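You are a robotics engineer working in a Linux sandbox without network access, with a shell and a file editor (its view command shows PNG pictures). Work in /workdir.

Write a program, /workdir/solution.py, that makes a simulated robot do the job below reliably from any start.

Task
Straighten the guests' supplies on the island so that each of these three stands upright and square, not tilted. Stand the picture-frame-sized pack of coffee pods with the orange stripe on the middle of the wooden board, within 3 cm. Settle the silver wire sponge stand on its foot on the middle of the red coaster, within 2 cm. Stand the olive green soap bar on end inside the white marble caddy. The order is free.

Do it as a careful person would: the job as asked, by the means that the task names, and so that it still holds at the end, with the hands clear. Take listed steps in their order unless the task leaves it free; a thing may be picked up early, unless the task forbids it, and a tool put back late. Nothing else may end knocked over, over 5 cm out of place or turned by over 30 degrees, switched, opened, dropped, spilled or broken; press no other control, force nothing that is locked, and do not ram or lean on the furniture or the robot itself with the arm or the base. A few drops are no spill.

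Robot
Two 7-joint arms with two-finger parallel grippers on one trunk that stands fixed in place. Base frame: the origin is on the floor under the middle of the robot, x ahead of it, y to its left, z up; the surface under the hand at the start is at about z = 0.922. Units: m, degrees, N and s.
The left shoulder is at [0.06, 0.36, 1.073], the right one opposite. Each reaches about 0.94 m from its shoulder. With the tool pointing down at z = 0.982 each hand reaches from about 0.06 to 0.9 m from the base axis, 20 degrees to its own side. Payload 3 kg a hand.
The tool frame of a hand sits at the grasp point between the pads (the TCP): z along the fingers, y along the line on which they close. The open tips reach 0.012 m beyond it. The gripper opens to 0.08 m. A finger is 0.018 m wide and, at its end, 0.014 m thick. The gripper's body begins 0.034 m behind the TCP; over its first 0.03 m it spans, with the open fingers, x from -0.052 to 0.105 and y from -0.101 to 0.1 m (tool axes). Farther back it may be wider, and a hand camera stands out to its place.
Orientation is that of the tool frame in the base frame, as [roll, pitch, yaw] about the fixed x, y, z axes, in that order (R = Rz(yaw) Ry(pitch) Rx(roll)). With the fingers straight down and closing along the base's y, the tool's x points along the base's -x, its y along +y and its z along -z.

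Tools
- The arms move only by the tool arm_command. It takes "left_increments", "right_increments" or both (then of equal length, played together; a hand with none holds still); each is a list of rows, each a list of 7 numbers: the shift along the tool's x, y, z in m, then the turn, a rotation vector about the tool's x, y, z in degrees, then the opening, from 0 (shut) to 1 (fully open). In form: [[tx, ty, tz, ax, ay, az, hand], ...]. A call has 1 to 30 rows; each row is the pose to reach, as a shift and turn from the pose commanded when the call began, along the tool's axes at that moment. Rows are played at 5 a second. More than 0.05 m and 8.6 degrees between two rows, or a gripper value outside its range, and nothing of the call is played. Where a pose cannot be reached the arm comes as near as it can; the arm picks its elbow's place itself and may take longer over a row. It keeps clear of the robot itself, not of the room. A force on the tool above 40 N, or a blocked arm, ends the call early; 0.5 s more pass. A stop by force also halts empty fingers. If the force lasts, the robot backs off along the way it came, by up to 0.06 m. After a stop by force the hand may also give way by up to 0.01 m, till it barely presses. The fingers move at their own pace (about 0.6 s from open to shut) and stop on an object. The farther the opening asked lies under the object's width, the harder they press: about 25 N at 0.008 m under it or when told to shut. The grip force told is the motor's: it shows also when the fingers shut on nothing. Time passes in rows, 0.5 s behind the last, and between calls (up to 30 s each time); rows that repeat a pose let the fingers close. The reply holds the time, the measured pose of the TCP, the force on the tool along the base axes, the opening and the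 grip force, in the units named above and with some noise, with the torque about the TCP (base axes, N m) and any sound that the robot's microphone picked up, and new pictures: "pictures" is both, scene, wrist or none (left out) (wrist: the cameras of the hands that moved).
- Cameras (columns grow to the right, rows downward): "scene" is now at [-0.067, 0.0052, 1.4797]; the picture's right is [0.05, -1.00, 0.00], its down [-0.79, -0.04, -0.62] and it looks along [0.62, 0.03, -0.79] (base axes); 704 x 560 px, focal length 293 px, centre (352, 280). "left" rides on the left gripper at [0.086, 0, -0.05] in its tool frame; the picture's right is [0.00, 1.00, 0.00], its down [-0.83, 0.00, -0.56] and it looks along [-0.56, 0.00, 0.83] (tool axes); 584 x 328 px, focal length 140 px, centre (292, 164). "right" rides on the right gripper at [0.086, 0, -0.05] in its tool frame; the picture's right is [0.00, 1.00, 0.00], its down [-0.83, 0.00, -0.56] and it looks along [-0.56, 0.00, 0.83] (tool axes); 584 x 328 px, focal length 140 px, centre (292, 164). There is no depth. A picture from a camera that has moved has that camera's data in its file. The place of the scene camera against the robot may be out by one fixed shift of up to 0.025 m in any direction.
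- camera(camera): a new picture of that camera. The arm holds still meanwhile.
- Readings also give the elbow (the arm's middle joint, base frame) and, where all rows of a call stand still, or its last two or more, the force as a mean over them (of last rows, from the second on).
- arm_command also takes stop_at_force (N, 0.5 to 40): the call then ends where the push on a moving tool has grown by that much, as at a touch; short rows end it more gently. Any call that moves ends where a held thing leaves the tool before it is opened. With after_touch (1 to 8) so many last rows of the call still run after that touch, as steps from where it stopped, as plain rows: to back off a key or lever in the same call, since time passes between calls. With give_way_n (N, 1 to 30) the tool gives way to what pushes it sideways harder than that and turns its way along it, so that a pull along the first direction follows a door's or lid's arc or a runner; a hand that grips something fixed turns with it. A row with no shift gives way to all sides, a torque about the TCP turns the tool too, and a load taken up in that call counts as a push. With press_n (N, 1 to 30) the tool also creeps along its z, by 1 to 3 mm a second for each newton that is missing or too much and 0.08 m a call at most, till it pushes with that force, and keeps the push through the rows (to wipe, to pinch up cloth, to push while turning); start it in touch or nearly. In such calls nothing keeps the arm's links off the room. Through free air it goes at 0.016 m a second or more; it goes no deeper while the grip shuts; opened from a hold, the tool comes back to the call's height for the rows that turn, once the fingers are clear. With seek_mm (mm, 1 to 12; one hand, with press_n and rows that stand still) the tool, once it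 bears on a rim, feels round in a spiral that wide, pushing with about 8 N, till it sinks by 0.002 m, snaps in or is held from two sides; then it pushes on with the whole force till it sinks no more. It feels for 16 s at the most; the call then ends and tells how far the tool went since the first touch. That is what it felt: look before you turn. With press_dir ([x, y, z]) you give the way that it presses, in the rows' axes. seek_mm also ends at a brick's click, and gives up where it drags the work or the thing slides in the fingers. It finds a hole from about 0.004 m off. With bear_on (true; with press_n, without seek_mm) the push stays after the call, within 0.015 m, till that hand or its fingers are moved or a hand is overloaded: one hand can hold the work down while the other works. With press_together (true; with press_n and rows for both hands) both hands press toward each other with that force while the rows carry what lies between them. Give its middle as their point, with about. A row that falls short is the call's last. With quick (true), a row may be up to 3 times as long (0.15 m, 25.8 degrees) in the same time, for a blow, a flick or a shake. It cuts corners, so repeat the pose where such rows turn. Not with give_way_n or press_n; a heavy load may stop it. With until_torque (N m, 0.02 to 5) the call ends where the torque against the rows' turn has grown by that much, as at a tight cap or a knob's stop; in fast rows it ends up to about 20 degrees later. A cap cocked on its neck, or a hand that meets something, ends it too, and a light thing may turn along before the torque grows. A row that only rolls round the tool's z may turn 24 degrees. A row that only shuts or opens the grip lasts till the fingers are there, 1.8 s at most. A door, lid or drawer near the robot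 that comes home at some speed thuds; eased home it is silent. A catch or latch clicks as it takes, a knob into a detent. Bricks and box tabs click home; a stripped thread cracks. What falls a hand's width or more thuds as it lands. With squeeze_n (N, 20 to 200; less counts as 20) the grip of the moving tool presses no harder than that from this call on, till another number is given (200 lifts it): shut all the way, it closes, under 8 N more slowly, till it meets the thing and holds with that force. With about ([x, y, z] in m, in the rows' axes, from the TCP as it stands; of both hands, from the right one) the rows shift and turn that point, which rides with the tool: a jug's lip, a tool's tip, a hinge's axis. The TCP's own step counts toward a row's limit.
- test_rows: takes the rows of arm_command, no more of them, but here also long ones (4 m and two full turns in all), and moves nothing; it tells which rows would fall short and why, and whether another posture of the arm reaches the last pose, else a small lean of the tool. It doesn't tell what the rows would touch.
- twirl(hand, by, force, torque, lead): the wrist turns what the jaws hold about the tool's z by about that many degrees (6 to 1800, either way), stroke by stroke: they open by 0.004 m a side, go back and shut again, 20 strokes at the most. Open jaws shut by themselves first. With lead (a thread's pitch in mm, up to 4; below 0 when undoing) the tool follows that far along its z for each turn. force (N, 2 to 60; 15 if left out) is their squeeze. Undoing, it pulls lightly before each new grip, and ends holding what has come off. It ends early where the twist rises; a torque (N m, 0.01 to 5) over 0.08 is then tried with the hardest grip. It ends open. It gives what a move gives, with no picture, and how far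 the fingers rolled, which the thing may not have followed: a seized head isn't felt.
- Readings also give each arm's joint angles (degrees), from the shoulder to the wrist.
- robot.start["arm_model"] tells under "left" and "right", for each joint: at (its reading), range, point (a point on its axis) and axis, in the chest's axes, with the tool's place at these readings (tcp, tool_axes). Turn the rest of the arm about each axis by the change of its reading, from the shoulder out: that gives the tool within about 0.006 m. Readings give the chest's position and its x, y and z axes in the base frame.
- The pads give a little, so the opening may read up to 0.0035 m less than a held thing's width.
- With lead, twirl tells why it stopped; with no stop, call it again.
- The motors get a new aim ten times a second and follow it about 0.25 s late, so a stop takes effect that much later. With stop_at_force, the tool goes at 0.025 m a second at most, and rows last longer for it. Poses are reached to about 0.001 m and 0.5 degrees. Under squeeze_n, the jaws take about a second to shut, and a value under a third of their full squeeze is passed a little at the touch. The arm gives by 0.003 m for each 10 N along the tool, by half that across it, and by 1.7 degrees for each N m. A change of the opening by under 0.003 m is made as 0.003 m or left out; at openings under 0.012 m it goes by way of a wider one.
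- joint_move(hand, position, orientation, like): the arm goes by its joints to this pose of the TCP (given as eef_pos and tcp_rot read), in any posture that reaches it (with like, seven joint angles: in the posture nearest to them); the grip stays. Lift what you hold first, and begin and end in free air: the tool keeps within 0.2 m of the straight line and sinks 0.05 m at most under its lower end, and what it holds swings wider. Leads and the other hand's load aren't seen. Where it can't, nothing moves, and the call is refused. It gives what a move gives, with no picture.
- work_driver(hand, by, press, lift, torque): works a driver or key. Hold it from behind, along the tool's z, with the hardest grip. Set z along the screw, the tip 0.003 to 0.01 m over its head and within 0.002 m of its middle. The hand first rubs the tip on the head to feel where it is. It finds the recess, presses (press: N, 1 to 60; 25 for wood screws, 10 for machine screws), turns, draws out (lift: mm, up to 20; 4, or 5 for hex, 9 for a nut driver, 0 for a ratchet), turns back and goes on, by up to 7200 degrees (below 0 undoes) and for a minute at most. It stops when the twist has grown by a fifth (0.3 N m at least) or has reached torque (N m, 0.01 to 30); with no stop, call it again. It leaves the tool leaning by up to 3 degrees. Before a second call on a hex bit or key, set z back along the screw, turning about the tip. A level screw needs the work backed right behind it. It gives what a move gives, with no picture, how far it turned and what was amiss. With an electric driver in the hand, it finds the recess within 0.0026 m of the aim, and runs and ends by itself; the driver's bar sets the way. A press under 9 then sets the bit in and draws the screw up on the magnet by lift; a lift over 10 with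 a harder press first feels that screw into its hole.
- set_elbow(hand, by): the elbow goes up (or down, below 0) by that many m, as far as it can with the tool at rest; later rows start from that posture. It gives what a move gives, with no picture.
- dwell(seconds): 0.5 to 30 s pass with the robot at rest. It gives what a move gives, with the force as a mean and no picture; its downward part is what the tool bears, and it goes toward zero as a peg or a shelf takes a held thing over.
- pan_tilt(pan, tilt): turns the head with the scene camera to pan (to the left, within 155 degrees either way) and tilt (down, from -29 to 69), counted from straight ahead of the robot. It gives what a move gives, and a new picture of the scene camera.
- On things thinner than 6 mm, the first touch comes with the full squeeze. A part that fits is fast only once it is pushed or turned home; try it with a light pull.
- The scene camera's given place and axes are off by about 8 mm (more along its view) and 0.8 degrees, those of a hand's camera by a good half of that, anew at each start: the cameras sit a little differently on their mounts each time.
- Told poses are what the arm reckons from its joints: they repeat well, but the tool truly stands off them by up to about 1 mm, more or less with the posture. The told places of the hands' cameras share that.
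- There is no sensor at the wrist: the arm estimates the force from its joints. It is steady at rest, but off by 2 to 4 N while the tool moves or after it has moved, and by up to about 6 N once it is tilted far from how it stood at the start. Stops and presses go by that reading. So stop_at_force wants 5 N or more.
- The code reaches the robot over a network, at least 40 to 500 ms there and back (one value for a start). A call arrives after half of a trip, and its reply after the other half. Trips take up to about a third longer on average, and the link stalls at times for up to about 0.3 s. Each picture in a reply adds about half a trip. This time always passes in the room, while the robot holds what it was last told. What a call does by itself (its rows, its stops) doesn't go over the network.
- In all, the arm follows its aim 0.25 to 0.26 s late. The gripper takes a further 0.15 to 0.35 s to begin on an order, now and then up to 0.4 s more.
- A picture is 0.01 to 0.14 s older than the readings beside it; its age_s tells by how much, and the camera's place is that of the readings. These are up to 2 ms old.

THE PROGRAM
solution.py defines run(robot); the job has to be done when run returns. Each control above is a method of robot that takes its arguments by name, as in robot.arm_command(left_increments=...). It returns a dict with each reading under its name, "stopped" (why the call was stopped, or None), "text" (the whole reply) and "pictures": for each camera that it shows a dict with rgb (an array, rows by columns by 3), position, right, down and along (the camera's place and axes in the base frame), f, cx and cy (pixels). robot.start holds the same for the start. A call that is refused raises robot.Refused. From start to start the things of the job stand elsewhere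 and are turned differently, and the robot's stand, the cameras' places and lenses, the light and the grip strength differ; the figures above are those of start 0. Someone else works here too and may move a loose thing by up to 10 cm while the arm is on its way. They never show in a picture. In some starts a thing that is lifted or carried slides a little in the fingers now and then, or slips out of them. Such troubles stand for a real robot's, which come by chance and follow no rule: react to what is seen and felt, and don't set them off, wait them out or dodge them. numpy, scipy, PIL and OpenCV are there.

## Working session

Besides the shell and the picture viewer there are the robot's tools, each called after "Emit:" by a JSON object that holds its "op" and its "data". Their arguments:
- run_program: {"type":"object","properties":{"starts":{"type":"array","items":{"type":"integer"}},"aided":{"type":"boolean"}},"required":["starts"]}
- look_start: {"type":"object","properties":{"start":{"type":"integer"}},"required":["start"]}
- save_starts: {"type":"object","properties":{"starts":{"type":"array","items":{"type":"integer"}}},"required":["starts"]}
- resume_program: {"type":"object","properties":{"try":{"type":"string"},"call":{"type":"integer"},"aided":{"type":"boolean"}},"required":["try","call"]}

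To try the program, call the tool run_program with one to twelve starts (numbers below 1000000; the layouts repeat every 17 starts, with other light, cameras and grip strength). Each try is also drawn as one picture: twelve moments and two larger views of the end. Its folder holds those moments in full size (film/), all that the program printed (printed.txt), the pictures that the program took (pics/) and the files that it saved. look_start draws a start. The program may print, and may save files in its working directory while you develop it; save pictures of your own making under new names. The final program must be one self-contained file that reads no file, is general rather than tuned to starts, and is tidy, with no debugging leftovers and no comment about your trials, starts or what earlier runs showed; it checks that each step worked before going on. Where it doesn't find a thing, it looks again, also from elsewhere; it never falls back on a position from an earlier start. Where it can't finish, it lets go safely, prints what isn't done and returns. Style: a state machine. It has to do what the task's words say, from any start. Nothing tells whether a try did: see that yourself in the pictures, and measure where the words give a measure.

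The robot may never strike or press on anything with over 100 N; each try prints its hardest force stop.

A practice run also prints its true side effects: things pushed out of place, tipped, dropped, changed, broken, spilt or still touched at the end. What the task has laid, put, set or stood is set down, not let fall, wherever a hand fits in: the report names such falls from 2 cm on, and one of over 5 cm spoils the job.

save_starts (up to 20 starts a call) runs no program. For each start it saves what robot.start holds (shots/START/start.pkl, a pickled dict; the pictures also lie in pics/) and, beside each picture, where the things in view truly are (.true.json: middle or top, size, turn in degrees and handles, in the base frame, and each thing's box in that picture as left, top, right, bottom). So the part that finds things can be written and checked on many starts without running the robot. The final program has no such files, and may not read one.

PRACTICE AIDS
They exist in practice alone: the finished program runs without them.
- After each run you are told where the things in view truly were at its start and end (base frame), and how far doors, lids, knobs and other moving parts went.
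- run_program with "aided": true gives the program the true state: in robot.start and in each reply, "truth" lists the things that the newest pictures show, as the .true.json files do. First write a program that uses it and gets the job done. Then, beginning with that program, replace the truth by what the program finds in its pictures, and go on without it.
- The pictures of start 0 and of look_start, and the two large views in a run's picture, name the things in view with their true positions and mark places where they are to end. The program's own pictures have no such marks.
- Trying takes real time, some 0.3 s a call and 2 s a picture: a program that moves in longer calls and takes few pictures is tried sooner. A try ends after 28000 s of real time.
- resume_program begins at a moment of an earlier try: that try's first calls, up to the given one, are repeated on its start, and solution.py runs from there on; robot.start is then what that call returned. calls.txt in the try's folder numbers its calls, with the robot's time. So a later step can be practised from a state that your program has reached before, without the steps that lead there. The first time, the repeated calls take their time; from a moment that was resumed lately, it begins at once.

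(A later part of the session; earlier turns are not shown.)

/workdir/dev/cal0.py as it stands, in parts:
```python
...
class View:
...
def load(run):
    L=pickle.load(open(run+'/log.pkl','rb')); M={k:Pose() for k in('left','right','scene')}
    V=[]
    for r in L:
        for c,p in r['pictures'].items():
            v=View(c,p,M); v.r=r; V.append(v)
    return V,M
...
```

View /workdir/dev/a.png

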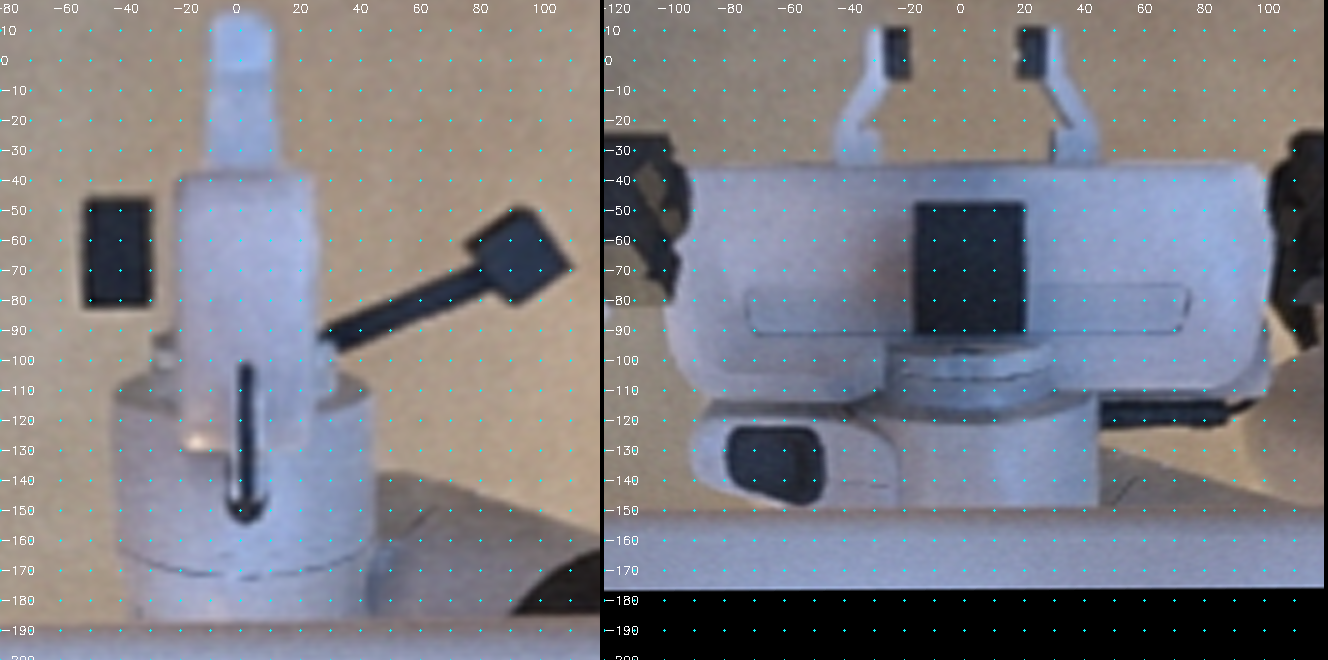

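```bash
cd /workdir; cat > src/a_head.py <<'E'
"""Stand the pod pack on the board, the sponge stand on the coaster and the soap in the caddy.

Things are found by fitting outline models of them to the pictures of all three cameras.
A state machine (class Job) moves one thing at a time, looks again before each grip and each
set-down, and stands up whatever has fallen over.  Lengths are in metres and angles in degrees;
the shapes of the things and of the gripper are written in millimetres.
"""

import itertools
from dataclasses import dataclass, field, replace
from functools import cached_property

import cv2
import numpy as np
from scipy import ndimage, optimize
from scipy.spatial.transform import Rotation

MM = 0.001
TABLE_Z = 0.922
TRAVEL_Z = TABLE_Z + 0.27        # an empty hand passes over everything at this height
FULL_GAP = 0.08
HANDS = ("left", "right")
CAMERAS = (*HANDS, "scene")
X, Y, UP = np.eye(3)
FINGERS_DOWN = np.diag([-1.0, 1.0, -1.0])


# ------------------------------------------------------------------------------ geometry

def turn(axes, degrees):
    return Rotation.from_euler(axes, degrees, degrees=True).as_matrix()


def from_rotvec(radians):
    return Rotation.from_rotvec(radians).as_matrix()


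def wrap(degrees, period=360.0):
    return (degrees + period / 2) % period - period / 2


def norm(vectors):
    return np.linalg.norm(vectors, axis=-1)


def unit(vectors):
    return vectors / (norm(vectors)[..., None] + 1e-12)


def ramp(values, zero, one):
    return np.clip((values - zero) / (one - zero), 0, 1)


def grid(*axes):
    """All combinations of the given values, one to a row."""
    return np.stack(np.meshgrid(*axes, indexing="ij"), -1).reshape(-1, len(axes))


class Pose:
    """A rigid frame with origin p and axes R (as columns), or an array of such frames."""

    def __init__(self, p=(0, 0, 0), R=np.eye(3)):
        p, R = np.asarray(p, float), np.asarray(R, float)
        shape = np.broadcast_shapes(p.shape[:-1], R.shape[:-2])
        self.p = np.broadcast_to(p, (*shape, 3)).copy()
        self.R = np.broadcast_to(R, (*shape, 3, 3)).copy()

    @staticmethod
    def join(poses):
        poses = list(poses)
        return Pose(np.concatenate([pose.p.reshape(-1, 3) for pose in poses]),
                    np.concatenate([pose.R.reshape(-1, 3, 3) for pose in poses]))

    def __len__(self):
        return len(self.p)

    def __getitem__(self, index):
        return Pose(self.p[index], self.R[index])

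    def __matmul__(self, other):
        return Pose(self.p + (self.R @ other.p[..., None])[..., 0], self.R @ other.R)

    def __call__(self, points):
        """Points given in this frame (or in each of these frames), in the parent frame."""
        points = np.asarray(points)
        origin = self.p if points.ndim == 1 else self.p[..., None, :]
        return points @ self.R.swapaxes(-1, -2) + origin

    def inverse(self):
        return Pose(R=self.R.swapaxes(-1, -2)) @ Pose(-self.p)

    def raised(self, by):
        return Pose(self.p + np.multiply.outer(by, UP), self.R)

    def at_least(self, z):
        return self.raised(np.maximum(z - self.p[..., 2], 0))

    def angle_to(self, other):
        return np.degrees(np.arccos(np.clip(((self.R * other.R).sum((-1, -2)) - 1) / 2, -1, 1)))

    @property
    def yaw(self):
        R = self.R
        return np.degrees(np.arctan2(R[..., 1, 0] - R[..., 0, 1], R[..., 0, 0] + R[..., 1, 1]))

    @property
    def tilt(self):
        return np.degrees(np.arccos(np.clip(self.R[..., 2, 2], -1, 1)))


def tool_pose(x, y, z, heading, pitch=0.0):
    """Fingers down, with the hand camera looking toward the heading."""
    return Pose([x, y, z], turn("z", heading) @ turn("y", pitch) @ FINGERS_DOWN)


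def box_distance(points, boxes):
    """Signed distance from each point to the nearest of some boxes (low corner, high corner)."""
    nearest = np.inf
    for low, high in boxes:
        beyond = np.maximum(low - points, points - high)
        nearest = np.minimum(nearest, norm(np.maximum(beyond, 0)) + np.minimum(beyond.max(-1), 0))
    return nearest
E
cat > src/b_things.py <<'E'


# ------------------------------------------------------------------------------ the things
#
# Each thing's frame lies under its middle when it stands upright.  Its outline is a table of
# short pieces of rounded edge: point, direction, outward normal, radius, the range of
# (normal . direction to the eye) in which the piece shows, and the colour on its inner side.

COLOURS = ("any", "grey", "dark", "red", "orange", "olive", "wood")
ALWAYS, CREASE, SILHOUETTE, PRINTED = (-2, 2), (-0.72, 2), (-0.72, 0.72), (0.2, 2)


def edge(path, normal=(0, 0, 0), radius=0.0, shows=ALWAYS, step=12.0):
    path = np.array(path, float)
    along = np.r_[0, np.cumsum(norm(np.diff(path, axis=0)))]
    cuts = np.linspace(0, along[-1], max(round(along[-1] / step), 1) + 1)
    ends = np.column_stack([np.interp(cuts, along, column) for column in path.T])
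    return [[*(a + b) / 2 * MM, *unit(b - a), *unit(np.array(normal, float)), radius * MM, *shows]
            for a, b in zip(ends, ends[1:])]


def boxes_mm(*spans):
    """Boxes from (x0, x1, y0, y1, z0, z1) in millimetres."""
    return np.array(spans, float).reshape(-1, 3, 2).swapaxes(1, 2) * MM


@dataclass(eq=False)
class Thing:
    name: str
    boxes: np.ndarray
    holds: tuple = ()
    base: tuple = (0, 0, 0)

    @cached_property
    def corners(self):
        return np.concatenate([grid(*box.T) for box in self.boxes])

    @cached_property
    def skin(self):
        """Points all over the thing, for collision checks."""
        return np.concatenate([grid(*[np.linspace(a, b, int((b - a) / 0.035) + 2) for a, b in box.T])
                               for box in self.boxes])


PACK = Thing("pack of pods", boxes_mm((-69, 69, 23.5, 26, 0, 164), (-66, 66, -26, 24, 0, 119)),
             holds=(((0, 24.8, 143), 0, 2.5),))
STAND = Thing("sponge stand", boxes_mm((-39.5, 35.5, 6.5, 38.5, 49, 185), (-6, 32, -31, 7, 0, 62), (-13, 39, -38, 14, 0, 5)),
              holds=(((0, 22.5, 161), 0, 32),), base=(0.009, -0.008, 0))
SOAP = Thing("soap bar", boxes_mm((-31, 31, -14, 14, 0, 92)), holds=(((0, 0, 82), 0, 28),))
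BOARD = Thing("wooden board", boxes_mm((-170, 170, -110, 110, 0, 22)))
COASTER = Thing("coaster", boxes_mm((-34, 34, -34, 34, 0, 5)))
CADDY = Thing("caddy", boxes_mm((-80, 80, -48, -42, 0, 66), (-80, -50, -48, -42, 0, 80), (50, 80, -48, -42, 0, 80), (-80, 80, 42, 48, 0, 125),
    (-80, -74, -48, -15, 0, 90), (-80, -74, -15, 12, 0, 99), (-80, -74, 12, 48, 0, 111),
    (74, 80, -48, -15, 0, 90), (74, 80, -15, 12, 0, 99), (74, 80, 12, 48, 0, 111),
    (-36, -6, -32, -2, 0, 60), (-30, -12, -26, -8, 0, 99), (-62, -42, 4, 24, 0, 115)))
THINGS = (COASTER, SOAP, PACK, CADDY, BOARD, STAND)
TASKS = {PACK: (BOARD, (0, 0, 0.022)), SOAP: (CADDY, (0.028, 0, 0.007)), STAND: (COASTER, (0, 0, 0.005))}
E
cat > src/e_rig.py <<'E'


# ------------------------------------------------------------------------------ the robot

def gripper_balls(gap):
    """The gripper and wrist as balls (x, y, z, radius) in the tool frame."""
    half = gap / MM / 2
    finger = [(x, half + 7, z, 6.5) for x in (-4, 4) for z in (6, -3)]
    finger += [(0, half + 13, -14, 9), (0, half + 17, -28, 11), (0, 90, -48, 12)]
    balls = [(x, side * y, z, radius) for x, y, z, radius in finger for side in (-1, 1)]
    balls += [(0, y, z, 21) for y in range(-80, 81, 20) for z in (-57, -88)]
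    balls += [(-37, 0, -64, 19), (90, 0, -64, 20), (65, 0, -78, 10), (45, 0, -86, 10),
              (0, -60, -132, 30), (0, 0, -140, 47), (0, 0, -180, 47)]
    return np.array(balls) * MM


class Arm:
    """Kinematics of one arm, for arrays of postures or poses."""

    LINK_RADIUS = 0.062

    def __init__(self, model, chest):
        self.at = np.array(model["at"])
        self.limits = np.array(model["range"])
        self.points = chest(model["point"])
        self.axes = unit(np.array(model["axis"]) @ chest.R.T)
        self.tool = chest @ Pose(model["tcp"], np.array(model["tool_axes"]).T)
        self.sense = np.sign(self.axes[0, 2])

    def forward(self, angles):
        """Tool poses, and the points and axes of the joints."""
        link, points, axes = Pose(), [], []
        for point, axis, change in zip(self.points, self.axes, np.radians(angles - self.at).T):
            R = from_rotvec(np.multiply.outer(change, axis))
            link = link @ Pose(point - R @ point, R)
            points.append(link(point))
            axes.append(link.R @ axis)
        return link @ self.tool, np.stack(points, -2), np.stack(axes, -2)

    def bearing(self, poses):
        reach = poses(-0.2 * UP) - self.points[0]
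        return np.degrees(np.arctan2(reach[..., 1], reach[..., 0]))

    def solve(self, poses):
        """Elbow-up joint angles for the poses, and how many degrees each stays off the limits."""
        angles = np.tile([0.0, -10, 0, 115, 0, 80, 0], (len(poses), 1))
        bearing, middle = self.bearing(poses), self.limits[6].mean()
        angles[:, 0] = self.sense * bearing
        angles[:, 6] = self.sense * (bearing - (poses @ Pose(R=FINGERS_DOWN)).yaw)
        ease = np.array([1, 1, 0.15, 1, 1, 1, 1])
        for _ in range(16):
            tool, points, axes = self.forward(angles)
            twist = Rotation.from_matrix(poses.R @ tool.R.swapaxes(1, 2)).as_rotvec()
            error = np.hstack([poses.p - tool.p, 0.3 * twist])
            J = np.dstack([np.cross(axes, tool.p[:, None] - points), 0.3 * axes]) * ease[:, None]
            step = J @ np.linalg.solve(J.swapaxes(1, 2) @ J + 4e-4 * np.eye(6), error[..., None])
            angles += np.clip(np.degrees(step[..., 0]) * ease, -20, 20)
            angles[:, 3] = np.maximum(angles[:, 3], 30)
        angles[:, 6] = middle + wrap(angles[:, 6] - middle)
        room = np.minimum(angles - self.limits[:, 0], self.limits[:, 1] - angles)
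        room[:, 3] = np.minimum(2 * room[:, 3], angles[:, 3] - 42)   # a stretched elbow hangs low
        room[:, 6] -= 5
        return angles, np.where(norm(error) < 0.002, room.min(1), -90.0)

    def links(self, angles):
        """Middles of balls that cover the arm from the shoulder to the wrist."""
        points = self.forward(angles)[1]
        stations = ([(0, 2, part) for part in (0.25, 0.5, 0.75, 1)] + [(5, 6, 0.5), (5, 6, 1)]
                    + [(3, 5, part) for part in np.linspace(0, 1, 7)])
        points[..., 6, :] = self.forward(angles)[0](-0.21 * UP)
        return np.stack([(1 - part) * points[..., a, :] + part * points[..., b, :]
                         for a, b, part in stations], -2)

    def headings(self, poses):
        """The poses' headings, counted on through the range of the last joint."""
        rough = self.bearing(poses) - self.sense * self.solve(poses)[0][:, 6]
        return rough + wrap((poses @ Pose(R=FINGERS_DOWN)).yaw - rough)

    def sweep(self, start, end, parts):
        """Tool axes on the way between two poses, going the way round that the wrist allows."""
        first, last = self.headings(Pose.join([start, end]))
        if start.angle_to(end) < 30:
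            last = first + wrap(last - first)
        leans = [Rotation.from_matrix(turn("z", -heading) @ pose.R @ FINGERS_DOWN).as_rotvec()
                 @ turn("z", heading).T for heading, pose in ((first, start), (last, end))]
        lean = from_rotvec(leans[0] + np.multiply.outer(parts, leans[1] - leans[0]))
        return lean @ turn("z", (first + parts * (last - first))[:, None]) @ FINGERS_DOWN


def paced(path, step, degrees=7.0):
    """Rows along a path of close poses, easing in and out, none longer than the given steps."""
    spans = np.maximum(norm(np.diff(path.p, axis=0)) / step, path[:-1].angle_to(path[1:]) / degrees)
    along = np.r_[0, np.cumsum(spans + 1e-6)]
    count = int(np.ceil(along[-1])) + (2 if along[-1] > 0.4 else 0)
    speed = np.minimum(np.minimum(np.arange(count), np.arange(count)[::-1]) + 1, 3)
    index = np.interp(np.cumsum(speed) / speed.sum() * along[-1], along, np.arange(len(path)))
    low = np.minimum(index.astype(int), len(path) - 2)
    change, part = path[low].inverse() @ path[low + 1], (index - low)[:, None]
    return path[low] @ Pose(change.p * part,
                            from_rotvec(Rotation.from_matrix(change.R).as_rotvec() * part))


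class Rig:
    """The robot's controls, in terms of poses in the base frame."""

    def __init__(self, robot):
        self.robot, self.reading = robot, robot.start
        chest = Pose(robot.start["chest position"], np.array(robot.start["chest axes"]).T)
        self.arms = {hand: Arm(robot.start["arm_model"][hand], chest) for hand in HANDS}
        self.asked_gap = {hand: self.gap(hand) for hand in HANDS}
        self.mounts = {camera: Pose() for camera in CAMERAS}

    def pose(self, hand):
        return Pose(self.reading[f"{hand}_eef_pos"], turn("xyz", self.reading[f"{hand}_tcp_rot"]))

    def gap(self, hand):
        return self.reading[f"{hand}_opening"]

    def rows(self, hand, poses):
        steps = self.pose(hand).inverse() @ poses
        turns = Rotation.from_matrix(steps.R).as_rotvec(degrees=True)
        opening = np.full(len(poses), np.clip(self.asked_gap[hand] / FULL_GAP, 0, 1))
        return {f"{hand}_increments": np.column_stack([steps.p, turns, opening]).tolist()}

    def play(self, paths, **options):
        """Play rows of poses for one hand or both; True if the hands arrived."""
        count = max(len(path) for path in paths.values())
        for chunk in np.array_split(np.arange(count + 1), count // 25 + 1):
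            rows = {}
            for hand, path in paths.items():
                rows |= self.rows(hand, path[np.minimum(chunk, len(path) - 1)])
            self.reading = self.robot.arm_command(**rows, **options)
            if self.reading["stopped"]:
                return False
        return all(norm(self.pose(hand).p - path.p[-1]) < 0.006
                   and self.pose(hand).angle_to(path[-1]) < 3 for hand, path in paths.items())

    def line(self, hand, *targets):
        """Close poses on straight lines from where the hand is through the targets."""
        stops, parts = [self.pose(hand), *targets], np.linspace(0, 1, 13)
        return Pose.join(Pose(a.p + np.outer(parts, b.p - a.p), self.arms[hand].sweep(a, b, parts))
                         for a, b in zip(stops, stops[1:]))

    def move(self, hand, *targets, step=0.04, **options):
        return self.play({hand: paced(self.line(hand, *targets), step)}, **options)

    def travel(self, targets):
        """Take empty hands over the top of everything to their targets."""
        return self.play({hand: paced(self.line(hand, self.pose(hand).at_least(TRAVEL_Z),
                                                target.at_least(TRAVEL_Z), target), 0.04)
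                          for hand, target in targets.items()})

    def set_gap(self, hand, gap, **options):
        self.asked_gap[hand] = gap
        return self.play({hand: Pose.join([self.pose(hand)] * 2)}, **options)

    def body(self, camera):
        """Balls that cover what this camera may see of the robot, its own gripper apart."""
        balls = []
        for hand, arm in self.arms.items():
            links = arm.links(np.array(self.reading[f"{hand}_joint angles"]))
            balls += [(*middle, arm.LINK_RADIUS) for middle in links]
            if hand != camera:
                balls += [(*self.pose(hand)(ball[:3]), ball[3] + 0.004)
                          for ball in gripper_balls(self.gap(hand))]
        return np.array(balls)

    def look(self, cameras=CAMERAS):
        return [View(camera, self.robot.camera(camera=camera)["pictures"][camera], self)
                for camera in cameras]
E
cat > src/f_plan.py <<'E'


# ------------------------------------------------------------------------------ planning

CARRY_HEIGHT = 0.03              # of a carried thing over the bare top
CARRY_MARGIN = 0.02              # between it, or the gripper, and any other thing


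@dataclass
class Plan:
    thing: Thing
    hand: str
    grasp: Pose                  # the tool in the thing's frame
    width: float                 # of the thing between the pads
    goal: Pose                   # of the thing
    final: bool                  # False for a stop on the bare top, to take a new grip
    cost: float


def open_gap(width):
    return min(width + 0.034, FULL_GAP)


def release_gap(width):
    return min(width + 0.009, FULL_GAP)


def clearance(points, radii, places):
    """Least distance from each set of balls to the things at their places."""
    least = np.full(points.shape[:-2], 1.0)
    for thing, place in places.items():
        distance = box_distance((points - place.p) @ place.R, thing.boxes) - radii
        least = np.minimum(least, distance.min(-1))
    return least


def posture_cost(arm, tools, gap, others):
    """How awkward each tool pose is; infinite if it is out of reach or hits something."""
    cost = np.full(len(tools), np.inf)
    balls = gripper_balls(gap)
    index = np.flatnonzero(tools.tilt > 114)
    middles = tools[index](balls[:, :3])
    free = np.min([clearance(middles + rise * UP, balls[:, 3], others) for rise in (0, 0.03, 0.06)], 0)
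    keep = (free > 0.001) & ((middles[..., 2] - balls[:, 3]).min(-1) > TABLE_Z + 0.001)
    index, free = index[keep], free[keep]
    if len(index):
        angles, room = arm.solve(tools[index])
        room = np.minimum(room, arm.solve(tools[index].raised(0.05).at_least(TRAVEL_Z - 0.03))[1] + 5)
        arm_free = clearance(arm.links(angles), arm.LINK_RADIUS, others)
        cost[index] = np.where((room > 4) & (arm_free > 0.01),
                               6 * ramp(free, 0.025, 0) ** 2 + 3 * ramp(room, 35, 0) ** 2
                               + 3 * ramp(arm_free, 0.06, 0) + (180 - tools[index].tilt) / 40, np.inf)
    return cost


def grasps(thing):
    """For each hold of the thing: its width, and the tool poses that leave the thing untouched."""
    for point, heading, width in thing.holds:
        angles = grid([heading, heading + 180], [0, -10, 10, -20, 20, -30, 30, -45, 45, -60, 60])
        poses = Pose(np.array(point) * MM, turn("ZY", angles) @ FINGERS_DOWN)
        balls = gripper_balls(open_gap(width * MM))
        free = clearance(poses(balls[:, :3]), balls[:, 3], {thing: Pose()})
        yield width * MM, poses[free > 0.002]


def final_goals(thing, places):
    """The poses in which the thing stands square at its spot."""
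    support, spot = TASKS[thing]
    quarters = np.arange(0, 360, 90)[:, None]
    goals = places[support] @ Pose(spot, turn("z", quarters)) @ Pose(-np.array(thing.base))
    if thing is SOAP:
        return goals[1::2]
    if thing is PACK:
        return goals[goals.R[:, 0, 1] > 0.3]          # its front stays toward the robot
    return goals


def best_plan(rig, thing, places, goals, final, held=None):
    """The least awkward way to take the thing to one of the goals, or None."""
    others = {other: place for other, place in places.items() if other is not thing}
    beside = {other: place for other, place in others.items() if other is not TASKS[thing][0]}
    goal_free = clearance(goals(thing.skin), 0, beside)
    goal_cost = (np.where(goal_free > 0.004, 4 * ramp(goal_free, 0.04, 0) ** 2, np.inf)
                 + goals.angle_to(places[thing]) / 200 + 4 * norm(goals.p - places[thing].p) * (not final))
    if held:
        choices = [(held.hand, (held.width, Pose.join([held.grasp])))]
    else:
        choices = itertools.product(HANDS, grasps(thing))
    plans = []
    for hand, (width, poses) in choices:
        arm = rig.arms[hand]
        pick = np.zeros(1) if held else posture_cost(arm, places[thing] @ poses, open_gap(width), others)
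        pairs = grid(np.flatnonzero(np.isfinite(pick)), np.flatnonzero(np.isfinite(goal_cost)))
        if len(pairs):
            a, b = pairs.T
            cost = pick[a] + goal_cost[b] + posture_cost(arm, goals[b] @ poses[a], release_gap(width), others)
            k = cost.argmin()
            plans.append(Plan(thing, hand, poses[a[k]], width, goals[b[k]], final, cost[k]))
    return min((plan for plan in plans if np.isfinite(plan.cost)), key=lambda plan: plan.cost, default=None)


def carry_path(rig, plan, places):
    """Tool poses that take the held thing over its goal, round tall things rather than over them."""
    arm, tool = rig.arms[plan.hand], rig.pose(plan.hand)
    start = tool @ plan.grasp.inverse()
    others = {other: place for other, place in places.items() if other is not plan.thing}
    balls = gripper_balls(plan.width)
    points = np.concatenate([plan.thing.skin, plan.grasp(balls[:, :3])])
    radii = np.r_[np.zeros(len(plan.thing.skin)), balls[:, 3]]
    parts = np.linspace(0, 1, 33)
    way = plan.goal.p - start.p
    aside = unit(np.cross(UP, way))
    sweeps = [arm.sweep(tool, plan.goal @ plan.grasp, ramp(parts, *span)) @ plan.grasp.R.T
              for span in ((0, 1), (0.3, 0.7))]
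    routes = []
    for (early, late), axes in itertools.product(grid(*[[0, -0.15, 0.15, -0.3, 0.3]] * 2), sweeps):
        bow = 3 * parts * (1 - parts) * (early * (1 - parts) + late * parts)
        route = Pose(start.p + np.outer(parts, way) + np.outer(bow, aside), axes)
        middles = route(points)
        floor = TABLE_Z - route(plan.thing.corners)[..., 2].min(-1)
        height, blocked = np.full(len(parts), CARRY_HEIGHT), np.arange(len(parts))
        while len(blocked):
            raised = middles[blocked] + (floor + height)[blocked, None, None] * UP
            lack = CARRY_MARGIN - clearance(raised, radii, others)
            blocked = blocked[lack > 0]
            height[blocked] += lack[lack > 0] + 0.004
        steps = norm(np.diff(route.p[:, :2], axis=0)) + route[:-1].angle_to(route[1:]) / 1000
        along = np.r_[0, np.cumsum(steps)]
        height = (height - 1.5 * np.maximum(abs(along[:, None] - along) - 0.015, 0)).max(1)
        cost = steps @ (1 + 20 * height[1:]) + 10 * height.max()
        routes.append((cost, route.raised(floor + height) @ plan.grasp))
    for _, path in sorted(routes, key=lambda route: route[0]):
        angles, room = arm.solve(path)
        if room.min() > 0 and clearance(arm.links(angles), arm.LINK_RADIUS, others).min() > 0.005:
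            return Pose.join([tool, path])
    return None
E
cat > dev/aided.py <<'E'

import pickle
LOG=[]; TAG=['']
NAMES={'pack of refillable pods':PACK,'wire sponge stand':STAND,'olive soap bar':SOAP,'wooden board':BOARD,'silicone coaster':COASTER,'marble caddy':CADDY}
TRUTH={}
def look(self,cameras=CAMERAS,tag=''):
    for c in cameras:
        r=self.robot.camera(camera=c)
        for t in r.get('truth',[]):
            if t['name'] in NAMES: TRUTH[NAMES[t['name']].name]=t
        LOG.append(dict(camera=c,pic=r['pictures'][c],reading={k:v for k,v in self.reading.items() if k not in('pictures','truth')},tag=tag))
    for l in LOG[-len(cameras):]: l['truth']=dict(TRUTH); l['group']=len(LOG)
Rig.look=look
def places():
    return {t:Pose([*TRUTH[t.name]['centre'][:2],TRUTH[t.name]['foot_top_z'][0]],turn('z',TRUTH[t.name]['yaw'])) for t in THINGS}
def log(*a): print(*a,file=open('log.txt','a'))
TOUR=[((.30,.27,1.20,-10,15),(.30,-.15,1.24,10,15)),((.56,.26,1.26,-150,0),(.56,-.16,1.21,150,0)),((.42,.40,1.27,-80,10),(.42,-.32,1.27,80,10))]
def run(robot):
    rig=Rig(robot)
    try: go(rig,robot)
    finally: pickle.dump(dict(start={k:v for k,v in robot.start.items() if k!='pictures'},log=LOG),open('log.pkl','wb'))
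def go(rig,robot):
    rig.reading=robot.pan_tilt(pan=4,tilt=48)
    rig.look(tag='survey')
    for l,r in TOUR:
        log(rig.travel({'left':tool_pose(*l),'right':tool_pose(*r)})); rig.look(HANDS if l!=TOUR[-1][0] else CAMERAS,tag='survey')
    todo=[PACK,SOAP,STAND]
    for it in range(7):
        P=places(); plans=[best_plan(rig,t,P,final_goals(t,P),True) for t in todo if TRUTH[t.name]['tilt']<5]
        log([(p.thing.name,p.hand,round(p.cost,2),round(180-p.grasp.tilt)) if p else None for p in plans])
        plans=[p for p in plans if p]
        if not plans: break
        p=min(plans,key=lambda p:p.cost+{PACK:-2,SOAP:-4,STAND:0}[p.thing]); h=p.hand; t=p.thing
        rig.asked_gap[h]=open_gap(p.width)
        tool=P[t]@p.grasp
        log('travel',rig.travel({h:tool.raised(.06)})); rig.look(tag='hover '+t.name)
        Q=places(); moved=[(k.name,(Q[k].p-P[k].p).round(3)) for k in P if norm(Q[k].p-P[k].p)>.003]
        if moved: log('MOVED',moved); continue
        log('down',rig.move(h,tool,step=.015)); rig.look(tag='at '+t.name)
        Q=places(); moved=[(k.name,(Q[k].p-P[k].p).round(3)) for k in P if norm(Q[k].p-P[k].p)>.003]
        if moved: log('MOVED late',moved); continue
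        log('ik',rig.arms[h].solve(Pose.join([tool]))[0].round(),rig.reading[h+'_joint angles'])
        path=carry_path(rig,p,P)
        if path is None: log('NO PATH'); todo.remove(t); continue
        rig.set_gap(h,0,squeeze_n=20 if t is PACK else 40); log('gap',rig.gap(h),rig.reading[h+'_grip_force'],(path.p[::4]-[0,0,tool.p[2]]).round(2).tolist())
        ok=rig.play({h:paced(path,.025,6)}); log('carry',ok,rig.reading['stopped'],rig.gap(h),rig.pose(h).p-tool.p); rig.look(tag='over '+t.name); log(TRUTH[t.name])
        Q=places(); moved=[(k.name,(Q[k].p-P[k].p).round(3)) for k in P if k is not t and norm(Q[k].p-P[k].p)>.003]
        if moved: log('MOVED in carry',moved)
        if ok:
            log('in hand',((rig.pose(h)@p.grasp.inverse()).p-Q[t].p).round(4))
            g=p.goal@p.grasp
            log('lower',rig.move(h,g.raised(.008),step=.005,stop_at_force=7) and rig.move(h,g.raised(-.008),step=.001,stop_at_force=5),rig.reading['stopped'],(rig.pose(h).p-g.p).round(4))
            rig.set_gap(h,release_gap(p.width)); todo.remove(t)
        rig.move(h,rig.pose(h).raised(.06),step=.015); rig.look(tag='left '+t.name)
        rig.asked_gap[h]=FULL_GAP
        rig.travel({k:tool_pose(*TOUR[-1][i]) for i,k in enumerate(HANDS)}); rig.look(tag='review'); log('after',TRUTH[t.name],p.goal.p.round(3))
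        if TRUTH[t.name]['tilt']>5:
            for l,r in TOUR:
                rig.travel({'left':tool_pose(*l),'right':tool_pose(*r)}); rig.look(HANDS if l!=TOUR[-1][0] else CAMERAS,tag='fallen')
E
cat src/a_head.py src/b_things.py src/e_rig.py src/f_plan.py dev/aided.py > solution.py
cat > dev/t1.py <<'E'
exec(open('solution.py').read())
import json,time
class R: pass
for s in range(17):
    r=R(); r.start=pickle.load(open(f'shots/{s}/start.pkl','rb')); rig=Rig(r)
    for c in CAMERAS:
        for t in json.load(open(f'shots/{s}/pics/000_{c}.true.json'))['things']:
            if t['name'] in NAMES: TRUTH[NAMES[t['name']].name]=t
    P=places(); t0=time.time(); out=[]
    if s==0:
        for l,rr in TOUR: print(rig.arms['left'].solve(Pose.join([tool_pose(*l)])),rig.arms['right'].solve(Pose.join([tool_pose(*rr)])))
        print(rig.arms['left'].tool.angle_to(rig.pose('left')))
    for t in (PACK,SOAP,STAND):
        p=best_plan(rig,t,P,final_goals(t,P),True)
        if p:
            rig.pose=lambda h:P[t]@p.grasp
            path=carry_path(rig,p,P); P[t]=p.goal
            out.append((p.hand,round(float(p.cost),1),round(180-p.grasp.tilt),path and round(float(path.p[:,2].max()-path.p[0,2]),3)))
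        else: out.append(None)
    print(s,out,round(time.time()-t0,1))
E
python3 dev/t1.py
```

```text
(array([[ 1.86087497e+01, -4.45933820e+01, -1.44368808e-02,
         1.36978747e+02,  2.27074113e+00,  1.02449321e+02,
         8.80622270e+00]]), array([54.406618])) (array([[ 3.65242062e+01, -3.33427240e+01, -3.21056352e-02,
         1.24024721e+02,  6.78125081e+00,  1.02712489e+02,
         2.72001625e+01]]), array([65.65727596]))
(array([[ 1.12899824e+01, -8.44227745e+00, -4.78334032e-04,
         1.00408119e+02,  5.58121703e-03,  8.80398503e+01,
        -1.38702178e+02]]), array([58.40811948])) (array([[ 2.18022180e+01, -4.32703524e+00,  9.25676738e-05,
         1.03133479e+02,  3.34653867e-03,  8.11888872e+01,
        -1.28213212e+02]]), array([61.13347939]))
(array([[-6.65785603e-01, -3.30707399e+01,  3.83673645e-02,
         1.21445131e+02, -9.85314276e+00,  9.32289595e+01,
        -8.10448932e+01]]), array([65.92926008])) (array([[ 1.17865872e+01, -3.15867399e+01,  3.73621112e-02,
         1.19857880e+02, -9.29700245e+00,  9.54007629e+01,
        -6.87756907e+01]]), array([67.41326014]))
0.0
0 [('left', 0.6, 10, 0.19), ('left', 5.5, 0, 0.144), ('left', 0.1, 0, 0.03)] 3.6
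1 [('right', 0.5, 0, 0.111), ('left', 4.6, 0, 0.144), ('left', 0.6, 0, 0.03)] 2.4
2 [('right', 0.0, 0, 0.046), ('right', 4.9, 0, 0.144), ('left', 0.0, 0, 0.03)] 2.4
3 [('right', 0.0, 0, 0.046), ('left', 4.5, 0, 0.145), ('right', 0.2, 0, 0.03)] 2.1
4 [('right', 0.0, 0, 0.116), ('left', 4.5, 0, 0.144), ('left', 0.1, 0, 0.03)] 2.8
5 [('right', 0.0, 0, 0.046), ('left', 4.6, 0, 0.144), ('left', 0.1, 0, 0.03)] 2.0
6 [('left', 0.2, 0, 0.046), ('left', 6.1, 0, 0.144), ('left', 0.0, 0, 0.03)] 2.4
7 [('right', 0.0, 0, 0.046), ('left', 4.7, 0, 0.144), ('right', 0.1, 0, 0.03)] 2.0
8 [('right', 1.4, 10, 0.046), ('right', 5.2, 0, 0.144), ('left', 0.1, 0, 0.03)] 2.5
9 [('left', 0.0, 0, 0.046), ('left', 4.8, 0, 0.144), ('right', 0.1, 0, 0.03)] 2.7
10 [('right', 0.1, 0, 0.046), ('left', 4.9, 0, 0.144), ('left', 0.1, 0, 0.03)] 2.2
11 [('right', 0.1, 0, 0.116), ('left', 4.7, 0, 0.144), ('right', 0.3, 0, 0.03)] 2.6
12 [('right', 0.1, 0, 0.046), ('left', 7.6, 10, 0.144), ('left', 0.0, 0, 0.03)] 2.2
13 [('right', 0.1, 0, 0.046), ('right', 5.9, 0, 0.144), ('left', 0.1, 0, 0.03)] 2.2
14 [('left', 1.5, 20, 0.046), ('left', 5.2, 0, 0.144), ('left', 0.1, 0, 0.03)] 2.4
15 [('left', 0.2, 0, 0.046), ('left', 4.9, 0, 0.144), ('left', 0.0, 0, 0.03)] 2.6
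16 [('left', 2.2, 30, 0.047), ('left', 4.9, 0, 0.144), ('right', 0.1, 0, 0.03)] 2.7
```

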